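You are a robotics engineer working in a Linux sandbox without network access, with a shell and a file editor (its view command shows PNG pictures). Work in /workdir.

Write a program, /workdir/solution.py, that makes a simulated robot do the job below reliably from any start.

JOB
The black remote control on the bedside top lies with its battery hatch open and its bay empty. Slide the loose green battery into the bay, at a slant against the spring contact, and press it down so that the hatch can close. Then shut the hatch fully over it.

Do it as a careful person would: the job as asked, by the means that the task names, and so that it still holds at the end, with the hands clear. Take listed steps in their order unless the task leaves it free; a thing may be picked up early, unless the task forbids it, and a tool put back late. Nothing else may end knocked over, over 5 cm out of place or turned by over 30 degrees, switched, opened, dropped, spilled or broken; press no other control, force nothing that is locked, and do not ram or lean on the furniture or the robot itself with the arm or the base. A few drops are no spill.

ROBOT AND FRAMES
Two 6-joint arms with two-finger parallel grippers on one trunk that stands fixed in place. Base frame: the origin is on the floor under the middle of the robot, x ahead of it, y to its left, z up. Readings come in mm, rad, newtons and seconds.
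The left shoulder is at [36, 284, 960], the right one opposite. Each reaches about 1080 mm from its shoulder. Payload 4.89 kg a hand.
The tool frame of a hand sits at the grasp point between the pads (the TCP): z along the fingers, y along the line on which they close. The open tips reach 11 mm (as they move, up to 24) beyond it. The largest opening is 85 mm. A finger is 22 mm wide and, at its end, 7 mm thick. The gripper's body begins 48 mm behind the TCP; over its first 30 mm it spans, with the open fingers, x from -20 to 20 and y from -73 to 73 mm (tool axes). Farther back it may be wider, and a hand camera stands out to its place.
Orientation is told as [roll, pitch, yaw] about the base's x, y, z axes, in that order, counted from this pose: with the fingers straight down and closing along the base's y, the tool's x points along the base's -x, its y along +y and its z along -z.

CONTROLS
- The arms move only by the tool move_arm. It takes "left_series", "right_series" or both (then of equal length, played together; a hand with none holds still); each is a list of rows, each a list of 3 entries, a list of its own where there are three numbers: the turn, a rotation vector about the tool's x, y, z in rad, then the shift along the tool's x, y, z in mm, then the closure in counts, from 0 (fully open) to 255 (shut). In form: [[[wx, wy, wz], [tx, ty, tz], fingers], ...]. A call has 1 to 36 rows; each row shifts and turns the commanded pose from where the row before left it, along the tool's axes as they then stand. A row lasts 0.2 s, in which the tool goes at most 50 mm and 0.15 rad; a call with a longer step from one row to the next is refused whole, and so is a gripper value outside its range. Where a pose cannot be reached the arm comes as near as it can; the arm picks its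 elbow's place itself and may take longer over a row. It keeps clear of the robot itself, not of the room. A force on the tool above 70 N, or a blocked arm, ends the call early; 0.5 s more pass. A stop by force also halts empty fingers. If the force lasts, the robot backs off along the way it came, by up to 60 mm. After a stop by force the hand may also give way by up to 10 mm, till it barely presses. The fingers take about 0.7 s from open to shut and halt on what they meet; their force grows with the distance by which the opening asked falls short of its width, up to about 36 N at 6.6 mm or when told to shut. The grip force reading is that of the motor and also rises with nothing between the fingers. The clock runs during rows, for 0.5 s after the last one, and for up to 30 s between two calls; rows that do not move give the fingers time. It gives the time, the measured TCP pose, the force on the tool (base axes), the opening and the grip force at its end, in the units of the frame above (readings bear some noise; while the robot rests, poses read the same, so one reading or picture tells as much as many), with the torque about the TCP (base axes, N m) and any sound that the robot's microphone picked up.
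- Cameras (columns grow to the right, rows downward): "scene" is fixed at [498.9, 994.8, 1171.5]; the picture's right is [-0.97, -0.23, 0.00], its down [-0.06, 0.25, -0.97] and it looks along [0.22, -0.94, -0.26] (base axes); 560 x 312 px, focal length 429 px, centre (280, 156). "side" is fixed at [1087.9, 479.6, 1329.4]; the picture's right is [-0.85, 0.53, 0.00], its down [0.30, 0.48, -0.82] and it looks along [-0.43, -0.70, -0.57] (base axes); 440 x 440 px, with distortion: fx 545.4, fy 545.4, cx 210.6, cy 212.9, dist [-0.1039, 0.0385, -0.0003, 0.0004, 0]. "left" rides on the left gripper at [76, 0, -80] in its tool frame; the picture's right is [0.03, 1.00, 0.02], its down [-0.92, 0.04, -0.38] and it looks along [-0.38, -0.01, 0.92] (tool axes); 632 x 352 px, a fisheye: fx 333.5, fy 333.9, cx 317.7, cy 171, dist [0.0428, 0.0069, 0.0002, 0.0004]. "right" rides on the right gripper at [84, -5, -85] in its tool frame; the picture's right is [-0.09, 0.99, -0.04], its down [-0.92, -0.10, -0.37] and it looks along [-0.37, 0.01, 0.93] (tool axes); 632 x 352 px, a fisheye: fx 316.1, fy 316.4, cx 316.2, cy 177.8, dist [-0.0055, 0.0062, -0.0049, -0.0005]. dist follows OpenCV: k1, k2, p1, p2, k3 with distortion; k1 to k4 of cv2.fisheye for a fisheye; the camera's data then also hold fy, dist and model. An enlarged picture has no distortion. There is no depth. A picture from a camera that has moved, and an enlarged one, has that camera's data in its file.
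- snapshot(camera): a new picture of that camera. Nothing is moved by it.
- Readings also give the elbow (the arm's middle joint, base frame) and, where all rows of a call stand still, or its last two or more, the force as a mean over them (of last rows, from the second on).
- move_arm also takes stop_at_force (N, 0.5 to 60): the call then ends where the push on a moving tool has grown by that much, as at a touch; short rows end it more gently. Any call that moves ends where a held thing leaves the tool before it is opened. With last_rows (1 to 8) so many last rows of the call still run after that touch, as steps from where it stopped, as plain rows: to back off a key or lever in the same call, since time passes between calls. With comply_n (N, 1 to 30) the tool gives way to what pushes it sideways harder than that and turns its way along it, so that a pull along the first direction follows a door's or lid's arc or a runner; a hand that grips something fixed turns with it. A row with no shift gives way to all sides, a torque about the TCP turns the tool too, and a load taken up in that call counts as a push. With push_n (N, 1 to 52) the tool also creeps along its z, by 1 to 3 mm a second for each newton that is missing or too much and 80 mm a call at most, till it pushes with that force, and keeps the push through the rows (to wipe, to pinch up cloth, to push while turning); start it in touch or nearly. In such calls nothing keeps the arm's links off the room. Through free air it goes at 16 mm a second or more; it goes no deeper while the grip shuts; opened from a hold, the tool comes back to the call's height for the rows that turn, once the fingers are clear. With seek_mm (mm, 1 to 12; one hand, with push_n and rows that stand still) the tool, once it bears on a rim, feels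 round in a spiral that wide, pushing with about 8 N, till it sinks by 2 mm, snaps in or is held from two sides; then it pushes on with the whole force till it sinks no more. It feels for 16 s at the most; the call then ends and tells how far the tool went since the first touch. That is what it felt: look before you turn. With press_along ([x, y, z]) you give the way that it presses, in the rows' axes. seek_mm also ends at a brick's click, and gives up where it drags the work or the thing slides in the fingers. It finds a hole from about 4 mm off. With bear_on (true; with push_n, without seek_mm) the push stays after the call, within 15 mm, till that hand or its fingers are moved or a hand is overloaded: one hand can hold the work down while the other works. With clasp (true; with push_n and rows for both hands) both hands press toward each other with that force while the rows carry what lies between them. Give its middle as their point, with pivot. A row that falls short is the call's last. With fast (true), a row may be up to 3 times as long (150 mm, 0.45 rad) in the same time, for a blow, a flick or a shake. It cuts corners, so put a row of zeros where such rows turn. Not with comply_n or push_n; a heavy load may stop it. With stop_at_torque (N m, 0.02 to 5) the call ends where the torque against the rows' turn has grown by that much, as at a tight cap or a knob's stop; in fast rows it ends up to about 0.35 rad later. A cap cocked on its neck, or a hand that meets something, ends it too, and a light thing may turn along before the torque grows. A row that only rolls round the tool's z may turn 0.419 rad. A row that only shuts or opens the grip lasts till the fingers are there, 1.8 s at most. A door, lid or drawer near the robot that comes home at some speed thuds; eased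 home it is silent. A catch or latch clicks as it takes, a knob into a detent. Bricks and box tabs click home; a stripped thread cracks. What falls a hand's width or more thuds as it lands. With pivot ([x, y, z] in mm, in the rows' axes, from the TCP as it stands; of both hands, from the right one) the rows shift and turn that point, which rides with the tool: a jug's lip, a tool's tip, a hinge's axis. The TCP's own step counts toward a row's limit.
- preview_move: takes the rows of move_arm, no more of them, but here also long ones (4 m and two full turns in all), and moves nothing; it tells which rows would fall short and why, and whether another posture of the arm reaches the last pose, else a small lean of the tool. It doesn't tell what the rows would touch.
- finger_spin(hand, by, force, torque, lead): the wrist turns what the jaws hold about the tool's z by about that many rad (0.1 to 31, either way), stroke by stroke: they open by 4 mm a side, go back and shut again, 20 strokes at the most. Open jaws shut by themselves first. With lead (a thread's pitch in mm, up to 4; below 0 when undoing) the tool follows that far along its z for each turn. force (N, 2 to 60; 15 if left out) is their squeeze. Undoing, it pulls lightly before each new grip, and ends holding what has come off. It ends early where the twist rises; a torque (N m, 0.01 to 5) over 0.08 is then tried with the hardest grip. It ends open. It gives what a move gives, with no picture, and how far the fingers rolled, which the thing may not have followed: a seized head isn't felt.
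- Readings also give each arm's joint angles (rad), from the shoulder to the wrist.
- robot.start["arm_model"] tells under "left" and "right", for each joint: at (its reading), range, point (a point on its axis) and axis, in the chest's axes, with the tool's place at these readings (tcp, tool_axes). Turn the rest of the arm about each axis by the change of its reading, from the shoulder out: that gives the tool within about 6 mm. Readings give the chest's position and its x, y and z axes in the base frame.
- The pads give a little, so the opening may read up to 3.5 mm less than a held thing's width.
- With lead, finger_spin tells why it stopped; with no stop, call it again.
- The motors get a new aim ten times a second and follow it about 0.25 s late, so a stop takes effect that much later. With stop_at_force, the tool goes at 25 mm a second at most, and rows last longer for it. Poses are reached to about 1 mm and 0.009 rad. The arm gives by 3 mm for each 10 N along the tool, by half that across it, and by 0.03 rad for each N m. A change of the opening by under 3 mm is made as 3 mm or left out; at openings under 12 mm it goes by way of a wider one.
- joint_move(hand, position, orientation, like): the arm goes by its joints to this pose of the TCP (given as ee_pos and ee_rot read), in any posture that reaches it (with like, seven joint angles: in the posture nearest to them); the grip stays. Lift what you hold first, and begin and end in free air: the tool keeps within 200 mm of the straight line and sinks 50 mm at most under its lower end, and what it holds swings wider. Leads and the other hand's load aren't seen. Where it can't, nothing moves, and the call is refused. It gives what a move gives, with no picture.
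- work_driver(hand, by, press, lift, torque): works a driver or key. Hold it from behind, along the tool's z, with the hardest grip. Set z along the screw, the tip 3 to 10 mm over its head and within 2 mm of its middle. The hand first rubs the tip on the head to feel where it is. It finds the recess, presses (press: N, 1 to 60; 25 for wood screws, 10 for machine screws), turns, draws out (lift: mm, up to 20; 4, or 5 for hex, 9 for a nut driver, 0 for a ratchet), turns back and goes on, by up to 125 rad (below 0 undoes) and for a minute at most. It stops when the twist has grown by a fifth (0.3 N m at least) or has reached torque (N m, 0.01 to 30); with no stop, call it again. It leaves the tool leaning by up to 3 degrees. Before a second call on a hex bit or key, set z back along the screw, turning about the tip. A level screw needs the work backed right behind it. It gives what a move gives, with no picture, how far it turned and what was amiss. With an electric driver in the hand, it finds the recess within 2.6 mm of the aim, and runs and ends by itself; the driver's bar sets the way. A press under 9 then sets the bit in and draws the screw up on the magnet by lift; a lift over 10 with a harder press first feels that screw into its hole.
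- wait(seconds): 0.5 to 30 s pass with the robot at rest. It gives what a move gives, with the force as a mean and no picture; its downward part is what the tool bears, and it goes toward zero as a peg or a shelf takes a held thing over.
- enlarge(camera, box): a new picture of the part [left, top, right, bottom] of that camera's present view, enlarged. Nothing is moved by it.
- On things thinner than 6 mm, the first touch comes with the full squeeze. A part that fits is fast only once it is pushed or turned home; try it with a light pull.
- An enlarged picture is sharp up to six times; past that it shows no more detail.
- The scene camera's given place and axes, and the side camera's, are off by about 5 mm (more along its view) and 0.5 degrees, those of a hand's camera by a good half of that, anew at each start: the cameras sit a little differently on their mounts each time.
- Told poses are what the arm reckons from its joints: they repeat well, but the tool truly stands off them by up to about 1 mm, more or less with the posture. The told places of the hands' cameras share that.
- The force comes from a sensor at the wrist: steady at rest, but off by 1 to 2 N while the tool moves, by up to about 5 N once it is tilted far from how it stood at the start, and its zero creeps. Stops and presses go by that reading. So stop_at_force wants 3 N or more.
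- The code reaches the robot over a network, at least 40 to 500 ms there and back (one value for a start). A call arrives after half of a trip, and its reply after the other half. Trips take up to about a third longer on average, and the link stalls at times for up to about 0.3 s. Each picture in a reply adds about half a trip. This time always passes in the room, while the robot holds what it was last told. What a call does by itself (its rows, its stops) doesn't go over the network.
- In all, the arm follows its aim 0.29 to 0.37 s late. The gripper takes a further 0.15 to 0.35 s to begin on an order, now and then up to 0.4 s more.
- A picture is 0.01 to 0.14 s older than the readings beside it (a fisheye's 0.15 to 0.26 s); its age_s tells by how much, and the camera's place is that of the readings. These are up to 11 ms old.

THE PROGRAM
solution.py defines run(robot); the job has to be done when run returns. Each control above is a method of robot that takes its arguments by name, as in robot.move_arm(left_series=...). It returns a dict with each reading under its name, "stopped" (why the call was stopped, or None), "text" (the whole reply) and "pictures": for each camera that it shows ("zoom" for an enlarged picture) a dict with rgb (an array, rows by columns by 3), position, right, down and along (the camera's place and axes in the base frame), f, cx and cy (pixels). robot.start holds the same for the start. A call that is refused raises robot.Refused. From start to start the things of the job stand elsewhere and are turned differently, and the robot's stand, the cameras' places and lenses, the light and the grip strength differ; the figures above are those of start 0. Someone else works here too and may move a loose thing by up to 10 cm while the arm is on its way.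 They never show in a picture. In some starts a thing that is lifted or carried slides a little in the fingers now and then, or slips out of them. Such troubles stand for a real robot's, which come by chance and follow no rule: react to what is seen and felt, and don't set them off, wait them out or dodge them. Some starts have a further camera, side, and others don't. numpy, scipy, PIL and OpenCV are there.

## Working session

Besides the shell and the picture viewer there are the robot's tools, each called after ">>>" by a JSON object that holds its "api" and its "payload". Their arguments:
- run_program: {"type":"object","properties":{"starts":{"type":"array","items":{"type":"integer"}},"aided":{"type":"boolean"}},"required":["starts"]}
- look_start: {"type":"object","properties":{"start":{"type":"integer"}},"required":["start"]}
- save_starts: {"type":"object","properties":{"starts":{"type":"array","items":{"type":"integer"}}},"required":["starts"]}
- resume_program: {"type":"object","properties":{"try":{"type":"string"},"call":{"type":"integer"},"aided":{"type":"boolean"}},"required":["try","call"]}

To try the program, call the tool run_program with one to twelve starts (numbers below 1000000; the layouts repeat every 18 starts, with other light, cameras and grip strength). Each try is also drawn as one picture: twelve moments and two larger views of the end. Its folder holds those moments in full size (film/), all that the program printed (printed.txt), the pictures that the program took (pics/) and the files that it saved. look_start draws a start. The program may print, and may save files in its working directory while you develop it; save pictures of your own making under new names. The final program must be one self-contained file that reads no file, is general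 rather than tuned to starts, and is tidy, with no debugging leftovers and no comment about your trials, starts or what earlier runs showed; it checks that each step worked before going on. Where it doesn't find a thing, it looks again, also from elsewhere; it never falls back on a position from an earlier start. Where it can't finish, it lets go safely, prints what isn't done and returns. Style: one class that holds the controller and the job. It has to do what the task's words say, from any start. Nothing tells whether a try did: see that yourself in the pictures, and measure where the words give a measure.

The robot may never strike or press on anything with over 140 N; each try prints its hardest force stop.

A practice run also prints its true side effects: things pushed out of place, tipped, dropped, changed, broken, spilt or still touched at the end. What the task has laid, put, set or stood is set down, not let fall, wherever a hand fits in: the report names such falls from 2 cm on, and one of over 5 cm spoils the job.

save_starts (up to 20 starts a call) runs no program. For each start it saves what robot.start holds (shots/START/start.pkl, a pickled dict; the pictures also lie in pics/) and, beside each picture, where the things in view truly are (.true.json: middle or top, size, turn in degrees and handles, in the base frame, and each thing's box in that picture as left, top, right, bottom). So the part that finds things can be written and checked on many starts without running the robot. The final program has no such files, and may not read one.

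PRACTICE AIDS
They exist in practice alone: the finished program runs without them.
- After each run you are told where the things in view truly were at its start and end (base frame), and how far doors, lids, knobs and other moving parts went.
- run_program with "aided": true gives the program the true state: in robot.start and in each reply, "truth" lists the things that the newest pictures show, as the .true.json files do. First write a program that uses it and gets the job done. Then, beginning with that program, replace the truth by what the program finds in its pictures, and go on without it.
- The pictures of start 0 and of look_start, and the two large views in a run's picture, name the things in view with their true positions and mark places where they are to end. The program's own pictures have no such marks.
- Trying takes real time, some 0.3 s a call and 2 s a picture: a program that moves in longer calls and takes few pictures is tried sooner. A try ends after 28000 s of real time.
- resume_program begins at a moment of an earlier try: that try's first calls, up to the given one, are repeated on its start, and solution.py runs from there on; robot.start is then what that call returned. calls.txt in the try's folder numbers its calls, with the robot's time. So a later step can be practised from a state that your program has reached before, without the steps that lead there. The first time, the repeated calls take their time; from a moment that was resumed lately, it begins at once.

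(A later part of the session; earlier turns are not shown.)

View /workdir/pics/all_scene.png

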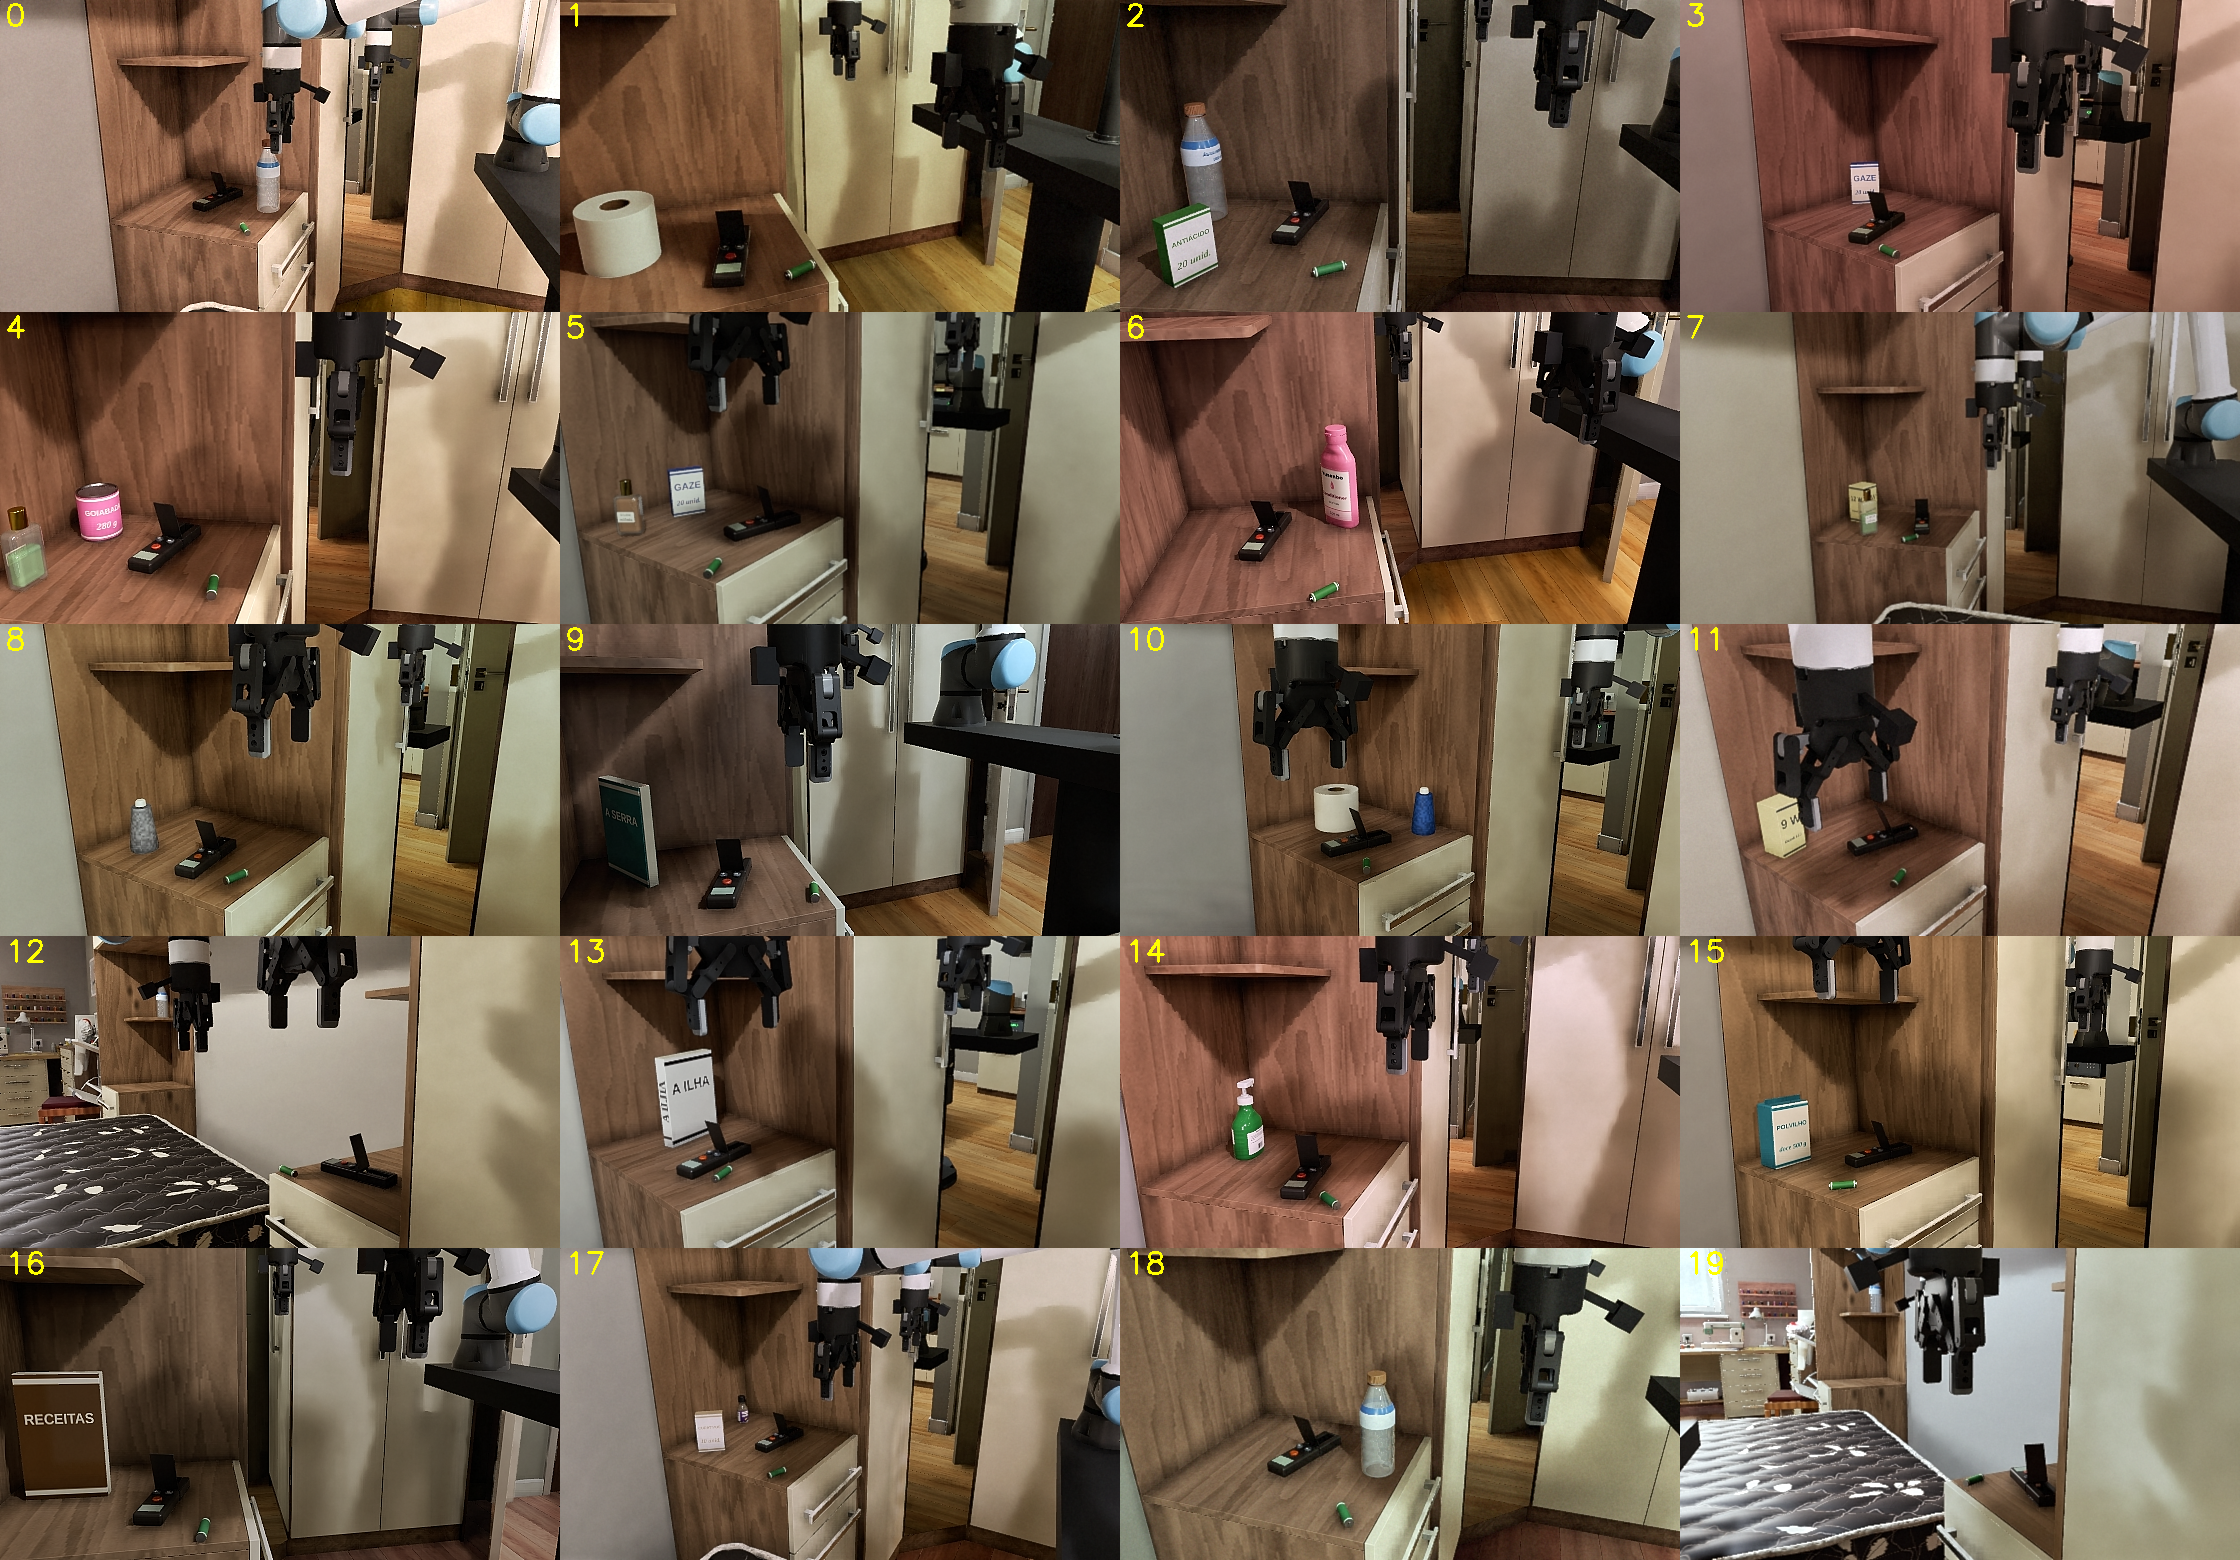

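View /workdir/pics/all_side.png

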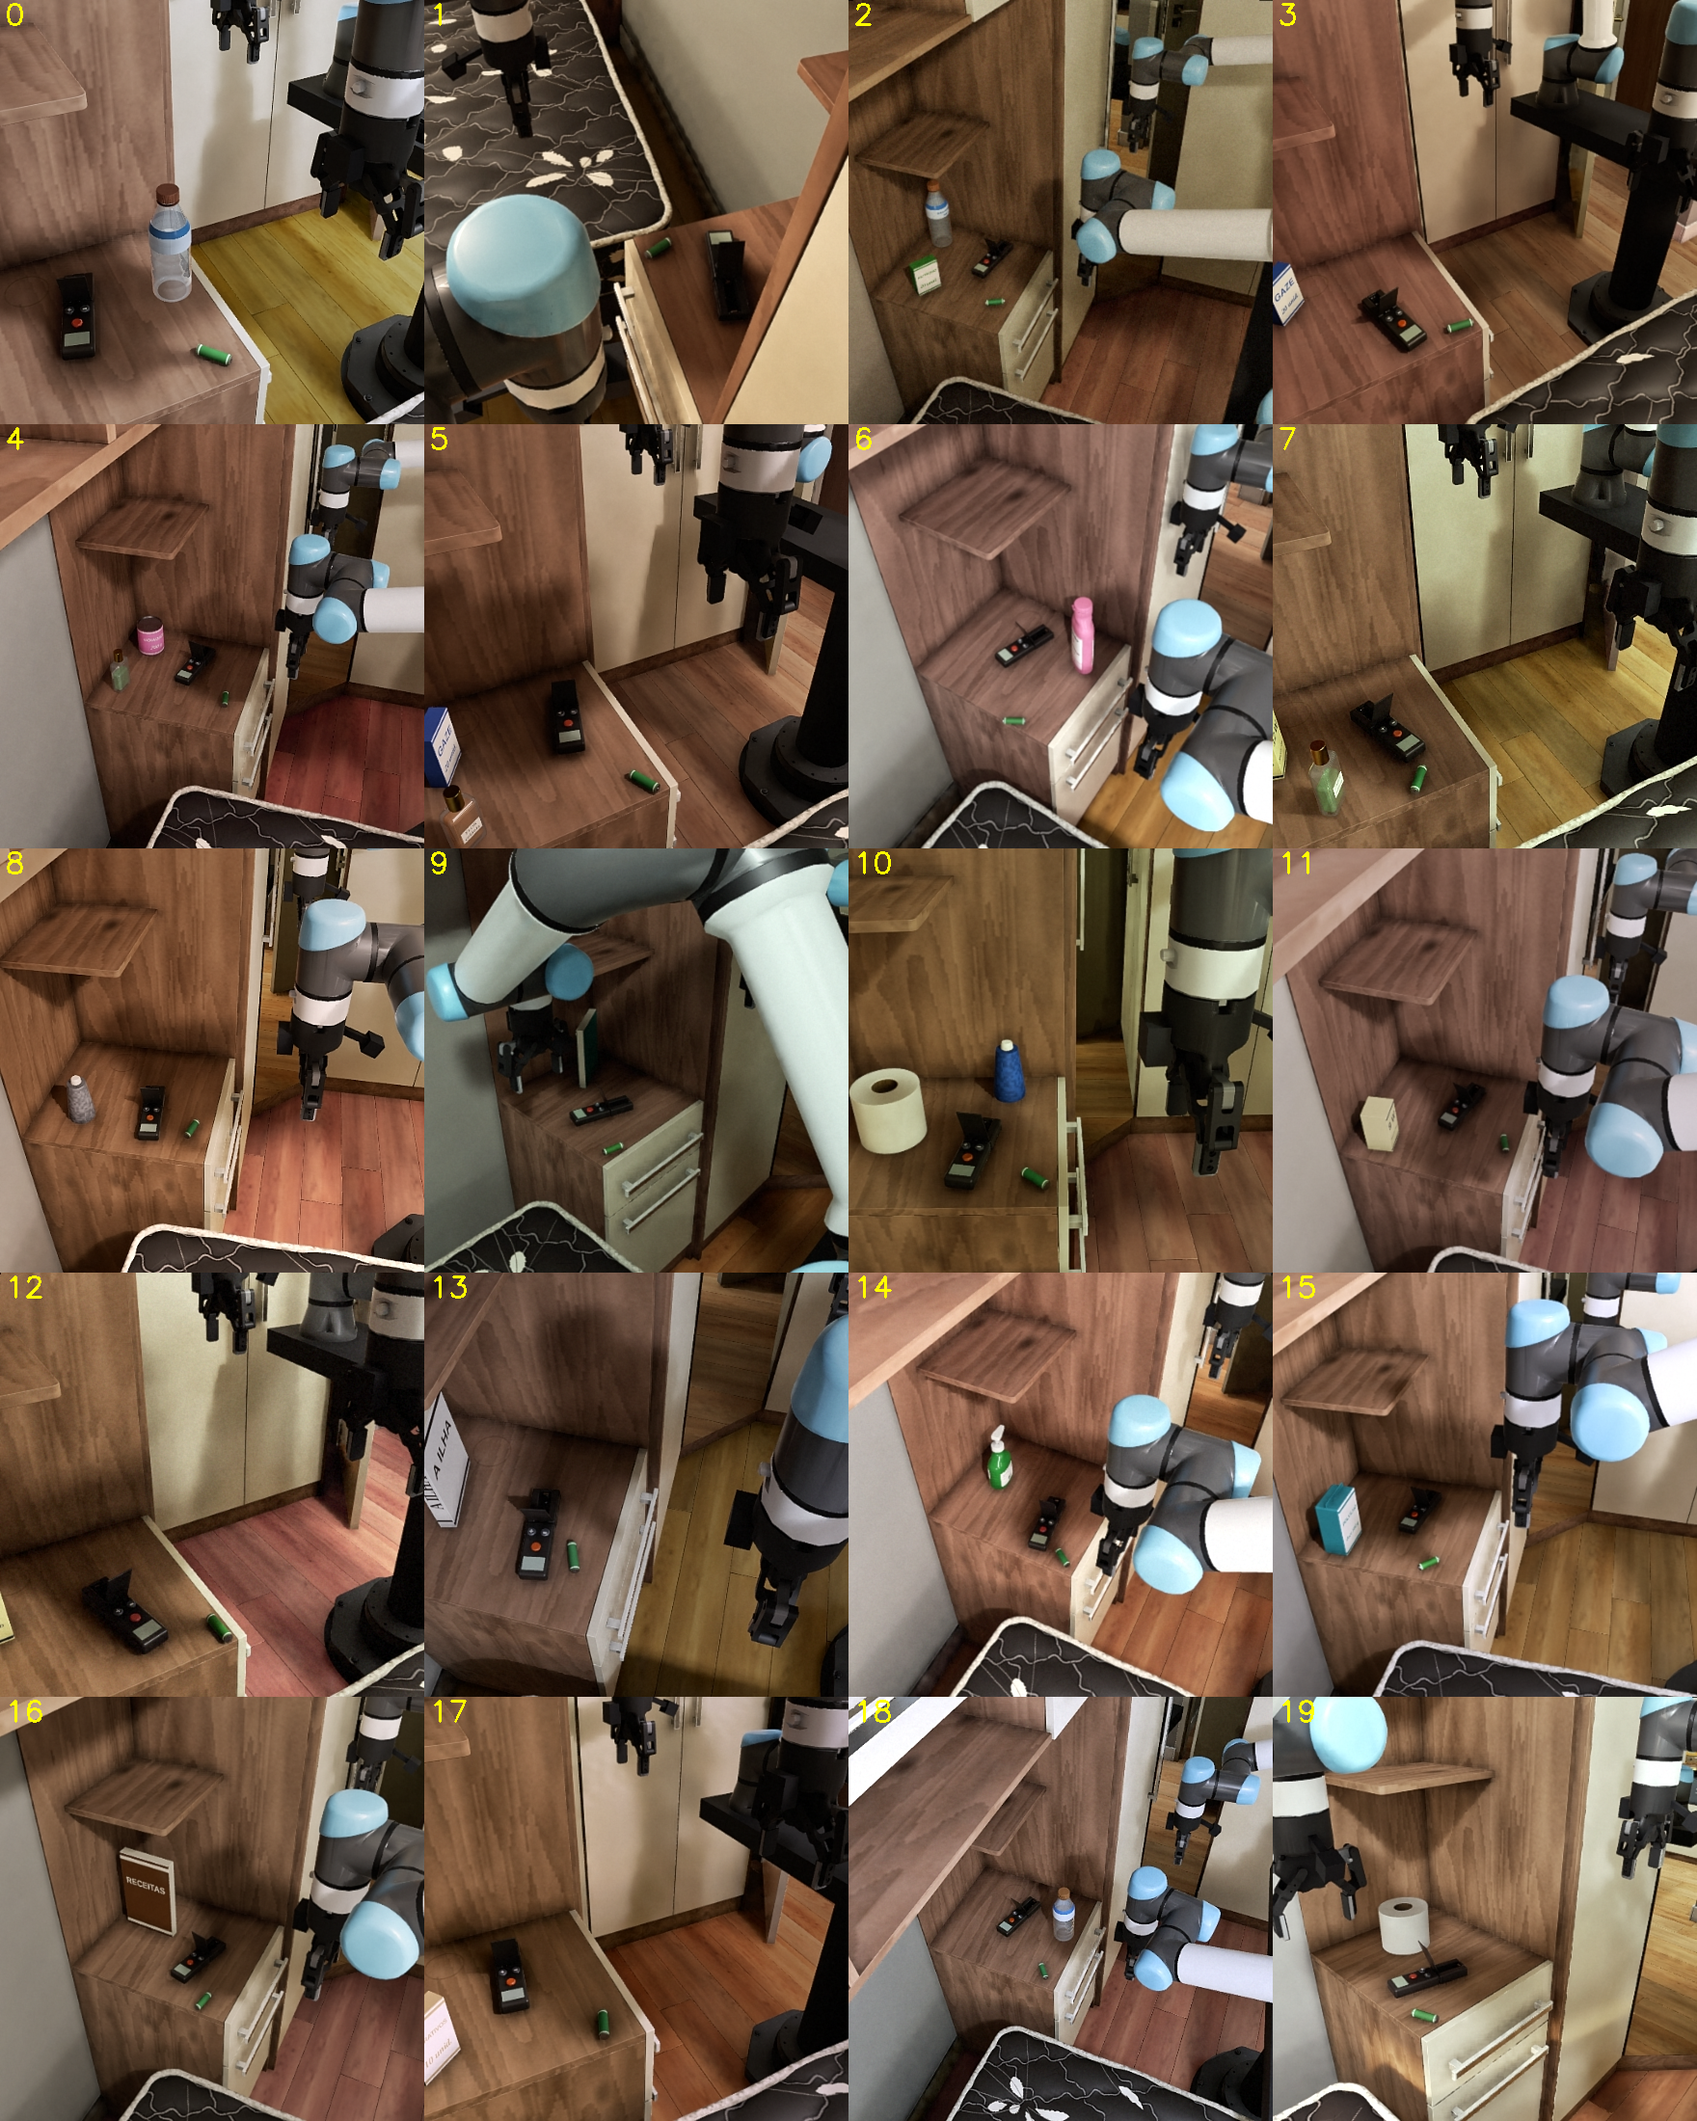

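View /workdir/pics/all_left.png

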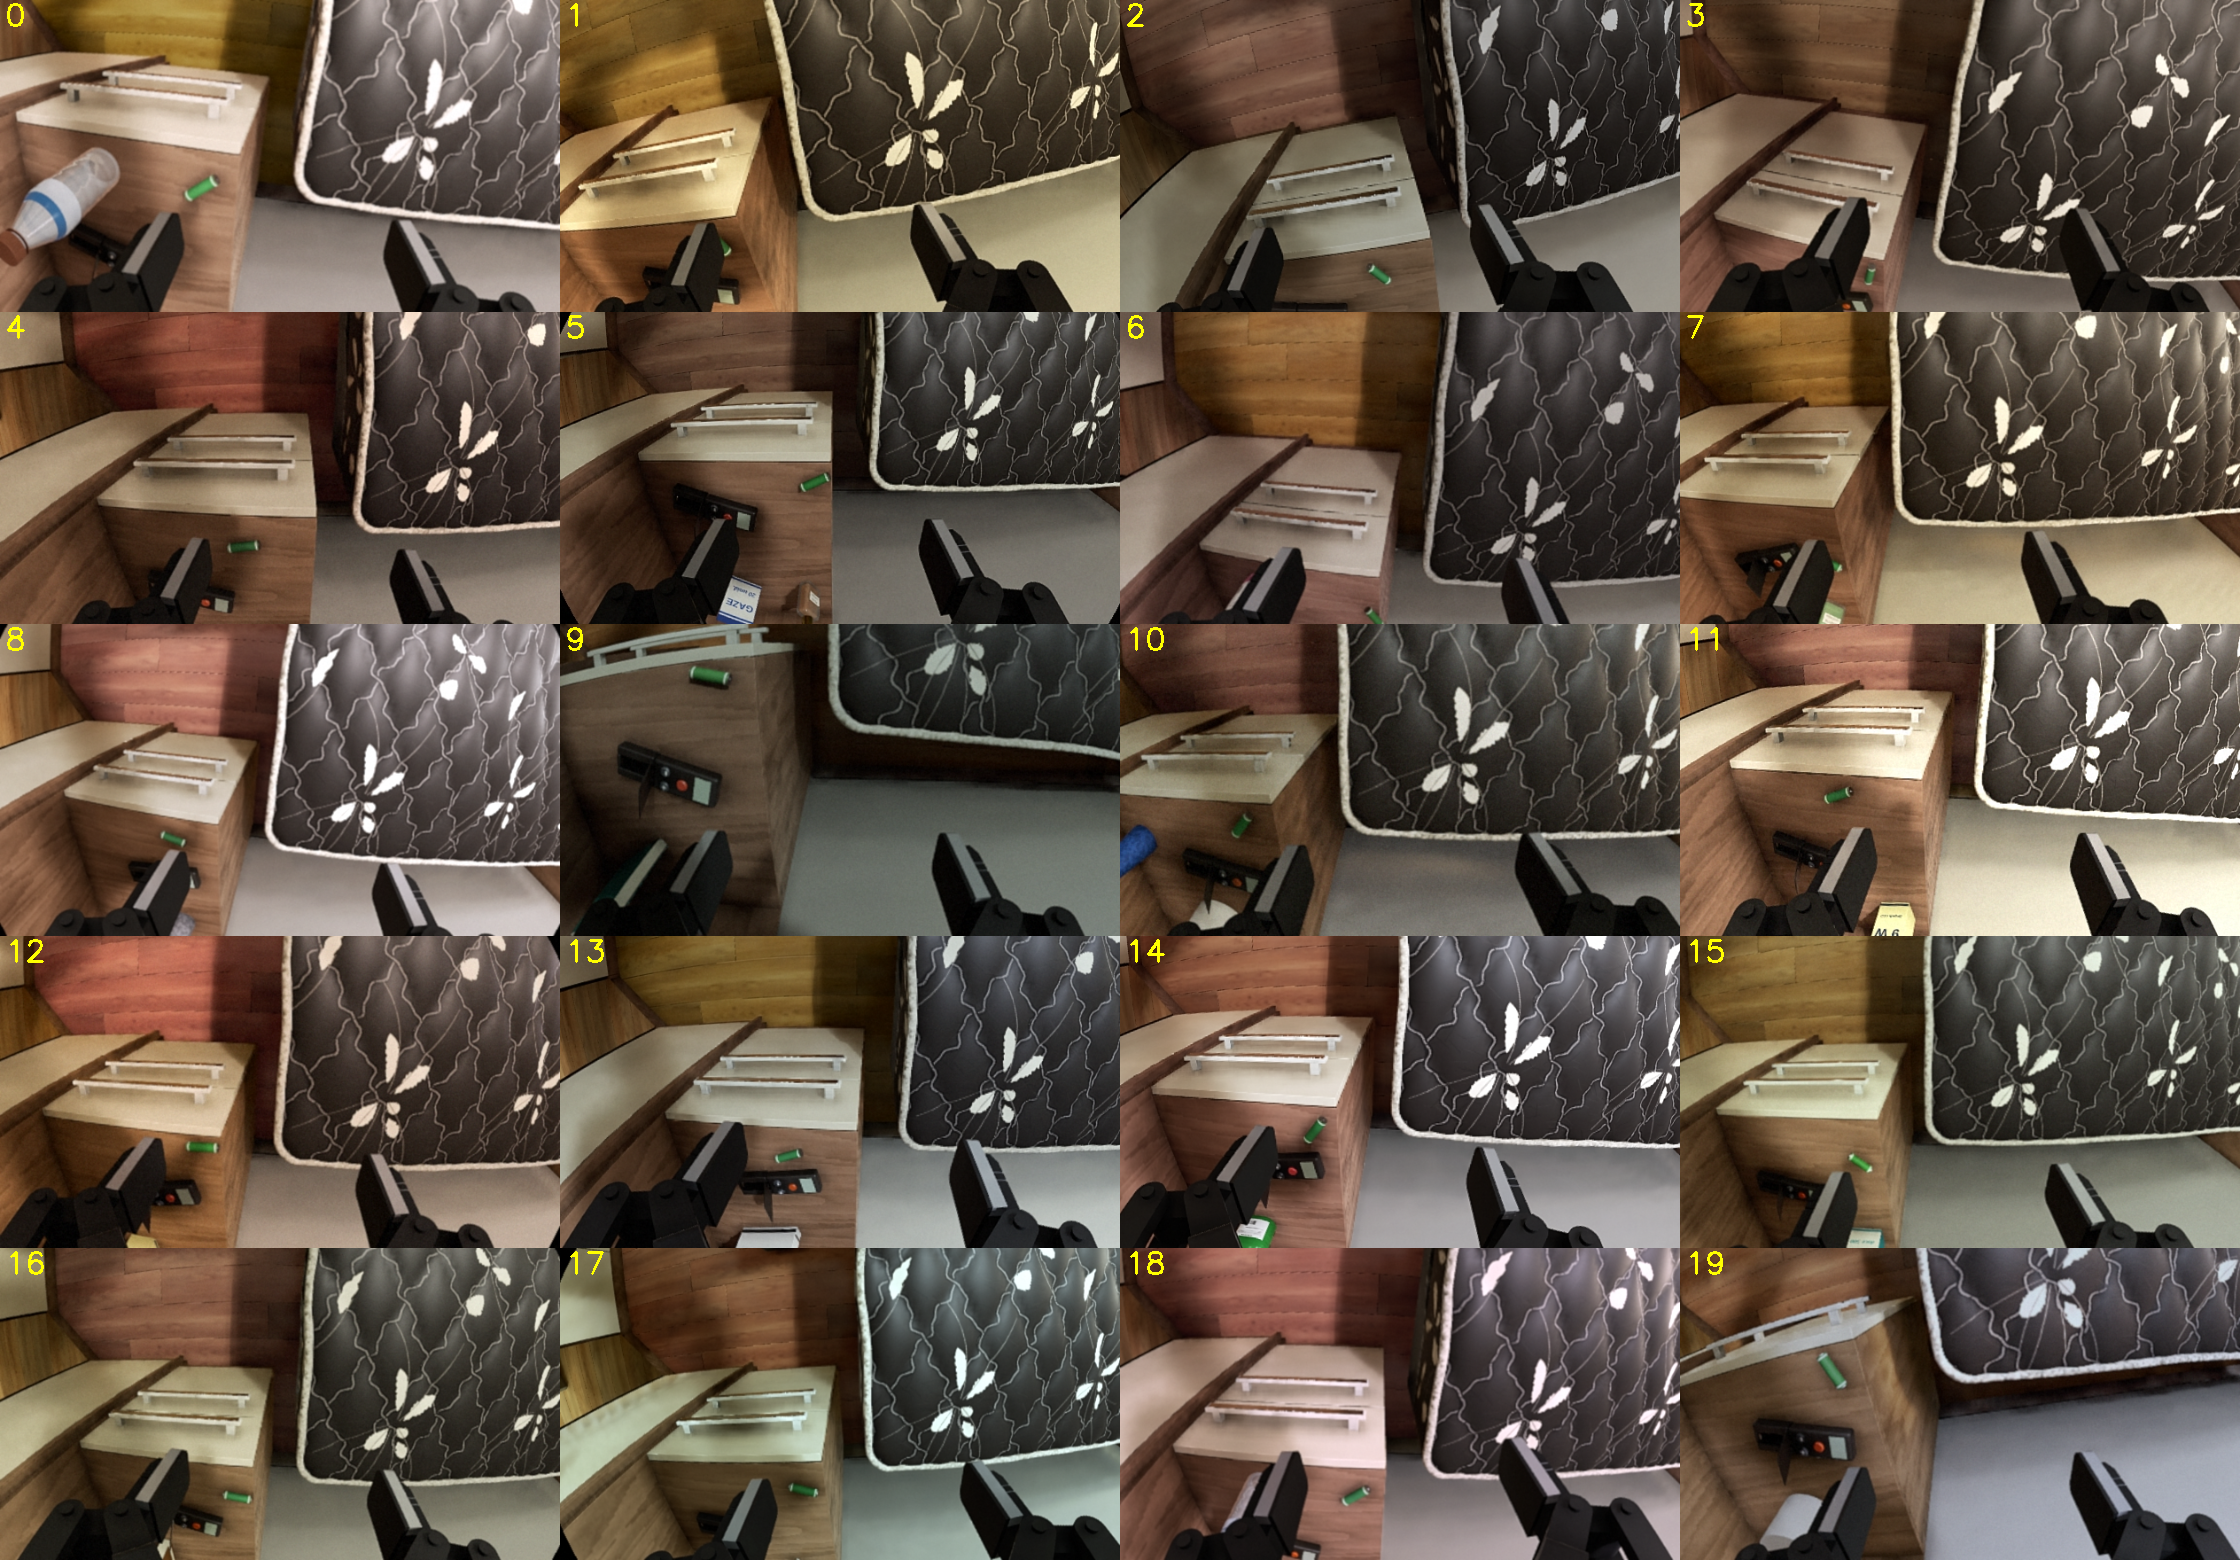

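```bash
cd /workdir; cat > base.py <<'E'
import numpy as np, cv2, pickle
from scipy.spatial.transform import Rotation as Rot
DOWN=np.diag([-1.,1.,-1.])
def rot(v): return Rot.from_rotvec(v).as_matrix()
def Rx(d): return rot([np.radians(d),0,0])
def Ry(d): return rot([0,np.radians(d),0])
def Rz(d): return rot([0,0,np.radians(d)])
np.set_printoptions(precision=2,suppress=True,linewidth=160)
class B:
    def __init__(s,robot):
        s.r=robot; s.last=robot.start; s.g=0; s.T={}; s.upd(robot.start); s.shots=[]
    def upd(s,o):
        if 'left_ee_pos' in o: s.last=o
        for t in o.get('truth',[]) or []: s.T[t['name'].replace('remote control ','')]=t
        return o
    @property
    def p(s): return np.array(s.last['left_ee_pos'])
    @property
    def R(s): return Rot.from_euler('xyz',s.last['left_ee_rot']).as_matrix()@DOWN
    @property
    def F(s): return np.array(s.last['left_ft_force'])
    def rows(s,p0,R0,p,R,g,step=40,turn=0.13):
        w=Rot.from_matrix(R0.T@R).as_rotvec()
        n=int(max(1,np.ceil(np.linalg.norm(p-p0)/step),np.ceil(np.linalg.norm(w)/turn)))
        return [[(w/n).tolist(),((R0@rot(w*i/n)).T@(p-p0)/n).tolist(),g] for i in range(n)]
    def go(s,p=None,R=None,g=None,step=40,turn=0.13,still=0,tag='',**k):
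        p=s.p if p is None else np.array(p,float); R=s.R if R is None else R
        if g is not None: s.g=g
        rows=s.rows(s.p,s.R,p,R,s.g,step,turn)+[[[0,0,0],[0,0,0],s.g]]*still
        for i in range(0,len(rows),36):
            o=s.upd(s.r.move_arm(left_series=rows[i:i+36],**k))
            if o['stopped']: break
        print(tag,'t',o['time_s'],'p',s.p,'err',s.p-p,'rerr',np.degrees(Rot.from_matrix(s.R@R.T).as_rotvec()),'F',s.F,'w',o['left_grip_width'],o['left_gripper_force'],o['stopped'],list(o['pictures']))
        return o
    def snap(s,cam='left'):
        o=s.upd(s.r.snapshot(camera=cam)); P=o['pictures'][cam]; s.shots.append(dict(P,tcp=s.p,R=s.R)); return P
    def zoom(s,P,X,half,cam='left'):
        u,v=proj(P,X); o=s.upd(s.r.enlarge(camera=cam,box=[int(u-half),int(v-half),int(u+half),int(v+half)]))
        Z=o['pictures']['zoom']; s.shots.append(dict(Z,tcp=s.p,R=s.R)); return Z
def proj(P,X):
    d=np.asarray(X,float)-P['position']; x,y,z=d@P['right'],d@P['down'],d@P['along']
    if P.get('model')=='fisheye':
        r=np.hypot(x,y)+1e-12; t=np.arctan2(r,z); k=P['dist']; td=t*(1+k[0]*t**2+k[1]*t**4+k[2]*t**6+k[3]*t**8); x,y=x*td/r,y*td/r
    else:
        x,y=x/z,y/z
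        if P.get('model')=='radial':
            k=P['dist']; r2=x*x+y*y; f=1+k[0]*r2+k[1]*r2*r2; x,y=x*f,y*f
    return np.stack([P['cx']+P['f']*x,P['cy']+P.get('fy',P['f'])*y],-1)
E
cat > e1.py <<'E'
def run(robot):
    b=B(robot); print(list(b.T))
    bay=np.array(b.T['battery bay']['top']); bat=np.array(b.T['rechargeable battery']['centre'])
    o=b.go(bat+[0,0,110],DOWN); print(o['text'])
    P=b.snap(); Z=b.zoom(P,bat,60); print({k:(v if k!='rgb' else v.shape) for k,v in Z.items()})
    b.go(bay+[50,0,130],DOWN)
    P=b.snap(); b.zoom(P,bay,70); b.zoom(P,bay+[7,47,10],140)
    b.go(bay+[0,0,130],Rz(80)@DOWN)
    P=b.snap(); b.zoom(P,bay,70)
    b.go(bay+[30,0,130],Rz(-50)@DOWN)
    P=b.snap(); b.zoom(P,bay,70)
    b.go(g=255,still=5)
    P=b.snap(); b.zoom(P,b.p,80)
    P=b.snap('scene'); b.zoom(P,b.p+[0,0,100],100,'scene')
    pickle.dump(b.shots,open('shots.pkl','wb'))
E
cat base.py e1.py > solution.py
```

```text
(no output)
```

>>> {"api": "run_program", "payload": {"starts": [1], "aided": true}}

```text
start 1: the program crashed; ended at 20 s after 16 calls; force stops 0; side effects: none; picture: runs/002_start1/film.png
truly, at the start (base frame, mm): rechargeable battery middle [720.0, 184.0, 701.0], turned 115.0 degrees; remote control battery bay top [811.0, 61.0, 697.0], turned -9.0 degrees; remote control battery hatch middle [817.0, 103.0, 752.0], turned to 110.0 degrees (shut 0.0, open 110.0); narrow wardrobe door middle [699.0, -410.0, 1172.0], turned to 0.0 degrees (shut 0.0, open 88.0); remote control power key middle [823.0, 141.0, 719.0], slid to -0.0 (shut 0.0, open 2.0); remote control minus key middle [807.0, 116.0, 719.0], slid to -0.0 (shut 0.0, open 2.0); remote control middle [818.0, 108.0, 705.0], turned -9.0 degrees; remote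 control plus key middle [831.0, 112.0, 719.0], slid to -0.0 (shut 0.0, open 2.0); remote control spring contact middle [815.0, 88.0, 706.0], slid to -0.0 (shut 0.0, open 3.0)
truly, at the end (base frame, mm): rechargeable battery middle [720.0, 184.0, 701.0], turned 115.0 degrees; remote control battery bay top [811.0, 61.0, 697.0], turned -9.0 degrees; remote control battery hatch middle [817.0, 103.0, 752.0], turned to 110.0 degrees (shut 0.0, open 110.0); remote control plus key middle [831.0, 112.0, 719.0], slid to -0.0 (shut 0.0, open 2.0); remote control minus key middle [807.0, 116.0, 719.0], slid to -0.0 (shut 0.0, open 2.0); remote control spring contact middle [815.0, 88.0, 706.0], slid to -0.0 (shut 0.0, open 3.0); remote control middle [818.0, 108.0, 705.0], turned -9.0 degrees; remote control power key middle [823.0, 141.0, 719.0], slid to -0.0 (shut 0.0, open 2.0); toilet roll middle [996.0, 51.0, 743.0], turned 112.0 degrees; right bedside drawer middle [822.0, 42.0, 580.0], slid to 0.0 (shut 0.0, open 299.0); narrow wardrobe door middle [699.0, -410.0, 1172.0], turned to 0.0 degrees (shut 0.0, open 88.0)
truly, parts that move: remote control battery hatch turns from 0 (shut) to 110 (open) degrees: 110 at the start, 110 to 110 on the way, 110 at the end; narrow wardrobe door turns from 0 (shut) to 88 (open) degrees: 0 at the start, 0 to 0 on the way, 0 at the end; remote control power key slides from 0 (shut) to 2 (open) mm: -0 at the start, -0 to -0 on the way, -0 at the end; remote control minus key slides from 0 (shut) to 2 (open) mm: -0 at the start, -0 to -0 on the way, -0 at the end; remote control plus key slides from 0 (shut) to 2 (open) mm: -0 at the start, -0 to -0 on the way, -0 at the end; remote control spring contact slides from 0 (shut)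 to 3 (open) mm: -0 at the start, -0 to -0 on the way, -0 at the end; right bedside drawer slides from 0 (shut) to 299 (open) mm: 0 at the start, 0 to 0 on the way, 0 at the end
e []
time_s: 2.2
left_ee_pos: [719.3, 184.0, 810.6]
left_ee_rot: [0.002, 0.004, 0.0]
left_ft_force: [-0.3, -0.1, -0.2]
left_ft_torque: [0.01, -0.06, 0.0]
left_grip_width: 85.2
left_gripper_force: 0.1
left_joint angles: [0.152, 0.696, 0.0, 1.51, 2.203, 1.571, 0.152]
left_elbow: [328.9, 372.1, 1286.0]
right_ee_pos: [536.9, -161.0, 964.3]
right_ee_rot: [0.0, 0.0, 0.0]
right_ft_force: [0.2, -0.1, 0.0]
right_ft_torque: [0.01, 0.02, 0.0]
right_grip_width: 85.2
right_gripper_force: 0.1
right_joint angles: [0.248, 0.175, 0.0, 1.852, 2.026, 1.571, 0.248]
right_elbow: [130.0, -395.0, 1379.0]
left joints allow a turn about the tool's z of: [3.142, -2.793]
chest position: [0.1, -0.0, 960.1]
chest axes: [[1.0, -0.0001, -0.0001], [0.0001, 1.0, 0.0001], [0.0001, -0.0001, 1.0]]
{'position': array([641.1, 185.9, 896.6]), 'right': array([0.07, 1.  , 0.07]), 'down': array([ 0.91, -0.09,  0.41]), 'along': array([ 0.42,  0.03, -0.91]), 'f': 1708.4, 'cx': 402.1, 'cy': 394.8, 'age_s': 0.234, 'rgb': (632, 632, 3)}
 t 5.8 p [819.5  86.7 822.3] err [-41.5  25.7  -4.7] rerr [0.11 0.52 0.11] F [ 0.4  0.  -0.4] w 85.2 0.1 stopped in row 5 (left hand): the arm was blocked; the commanded pose is now the measured one []
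 t 9.9 p [810.8  61.  826.8] err [-0.2  0.  -0.2] rerr [ 0.02  0.11 -0.02] F [0.7 0.2 0.1] w 85.2 0.1 None []
 t 15.3 p [821.6  59.6 823.4] err [-19.4  -1.4  -3.6] rerr [ 0.11  0.14 23.59] F [-0.1  0.6 -0.8] w 85.2 0.2 stopped in row 17 (left hand): the arm was blocked (hand on something outside); the commanded pose is now the measured one []
 t 19.2 p [821.4  59.6 823.3] err [-0.2  0.  -0.1] rerr [0. 0. 0.] F [-0.2  0.  -0.4] w 0.0 32.2 None []
Traceback (most recent call last):
  File "solution.py", line 61, in run
    P=b.snap(); b.zoom(P,b.p,80)
                ~~~~~~^^^^^^^^^^
  File "solution.py", line 38, in zoom
    u,v=proj(P,X); o=s.upd(s.r.enlarge(camera=cam,box=[int(u-half),int(v-half),int(u+half),int(v+half)]))
                           ~~~~~~~~~~~^^^^^^^^^^^^^^^^^^^^^^^^^^^^^^^^^^^^^^^^^^^^^^^^^^^^^^^^^^^^^^^^^^
Refused: 356 is not a number from 0 to 352
```

View /workdir/runs/002_start1/film.png

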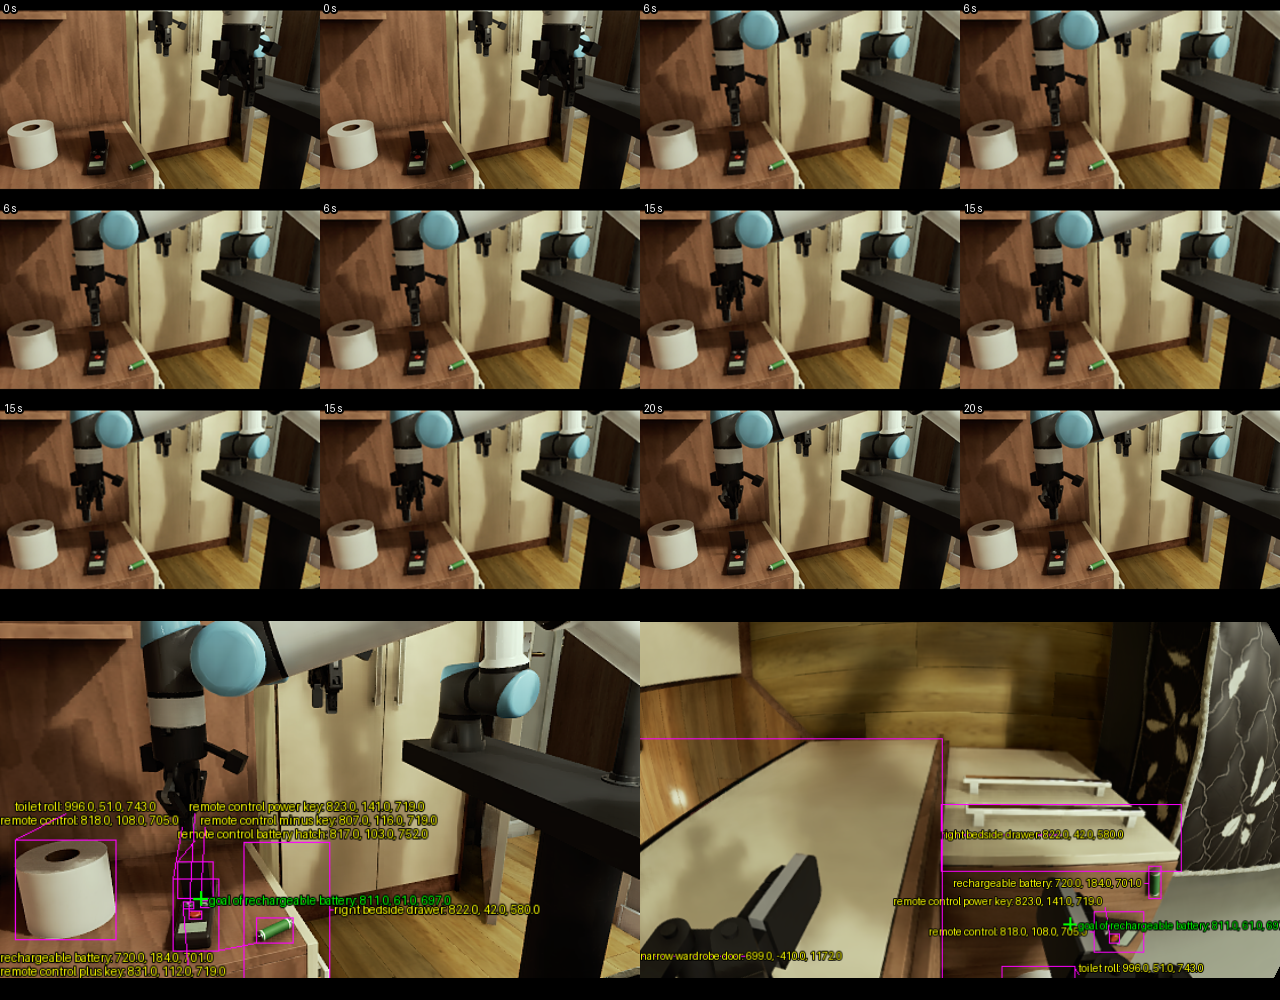

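```bash
cd /workdir; ls runs/002_start1 runs/002_start1/*/; cat runs/002_start1/calls.txt | cut -c1-200
```

```text
runs/002_start1:
calls.txt
film
film.png
pics
printed.txt
solution.py

runs/002_start1/film/:
00_0s.png
01_0s.png
02_6s.png
03_6s.png
04_6s.png
05_6s.png
06_15s.png
07_15s.png
08_15s.png
09_15s.png
10_20s.png
11_20s.png

runs/002_start1/pics/:
000_left.json
000_left.png
000_right.json
000_right.png
000_scene.json
000_scene.png
000_side.json
000_side.png
002_left.json
002_left.png
003_zoom.json
003_zoom.png
006_left.json
006_left.png
007_zoom.json
007_zoom.png
008_zoom.json
008_zoom.png
010_left.json
010_left.png
011_zoom.json
011_zoom.png
014_left.json
014_left.png
015_zoom.json
015_zoom.png
017_left.json
017_left.png
1 2.2 s move_arm
2 2.5 s snapshot
3 2.8 s enlarge
4 5.8 s move_arm
5 6.0 s snapshot
6 6.4 s enlarge
7 6.7 s enlarge
8 9.9 s move_arm
9 10.1 s snapshot
10 10.4 s enlarge
11 15.3 s move_arm
12 15.5 s snapshot
13 15.8 s enlarge
14 19.2 s move_arm
15 19.4 s snapshot
```

```bash
cd /workdir; cat > mont.py <<'E'
import sys,cv2,numpy as np
# mont.py out cols cellw gamma files...
out,cols,w,g=sys.argv[1],int(sys.argv[2]),int(sys.argv[3]),float(sys.argv[4])
ims=[]
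for f in sys.argv[5:]:
    im=cv2.imread(f); im=cv2.resize(im,(w,int(w*im.shape[0]/im.shape[1])),interpolation=cv2.INTER_AREA)
    im=(255*(im/255.)**g).astype(np.uint8); cv2.putText(im,f.replace('runs/','').replace('/pics/',' ').replace('.png',''),(3,12),0,.4,(0,255,255),1); ims.append(im)
rows=[]
for i in range(0,len(ims),cols):
    r=ims[i:i+cols]; h=max(x.shape[0] for x in r)
    r=[np.pad(x,((0,h-x.shape[0]),(0,0),(0,0))) for x in r]+[np.zeros((h,w,3),np.uint8)]*(cols-len(r)); rows.append(np.hstack(r))
cv2.imwrite(out,np.vstack(rows))
E
python3 mont.py pics/m.png 3 632 0.6 runs/002_start1/pics/*zoom.png runs/002_start1/pics/017_left.png
```

```text
(no output)
```

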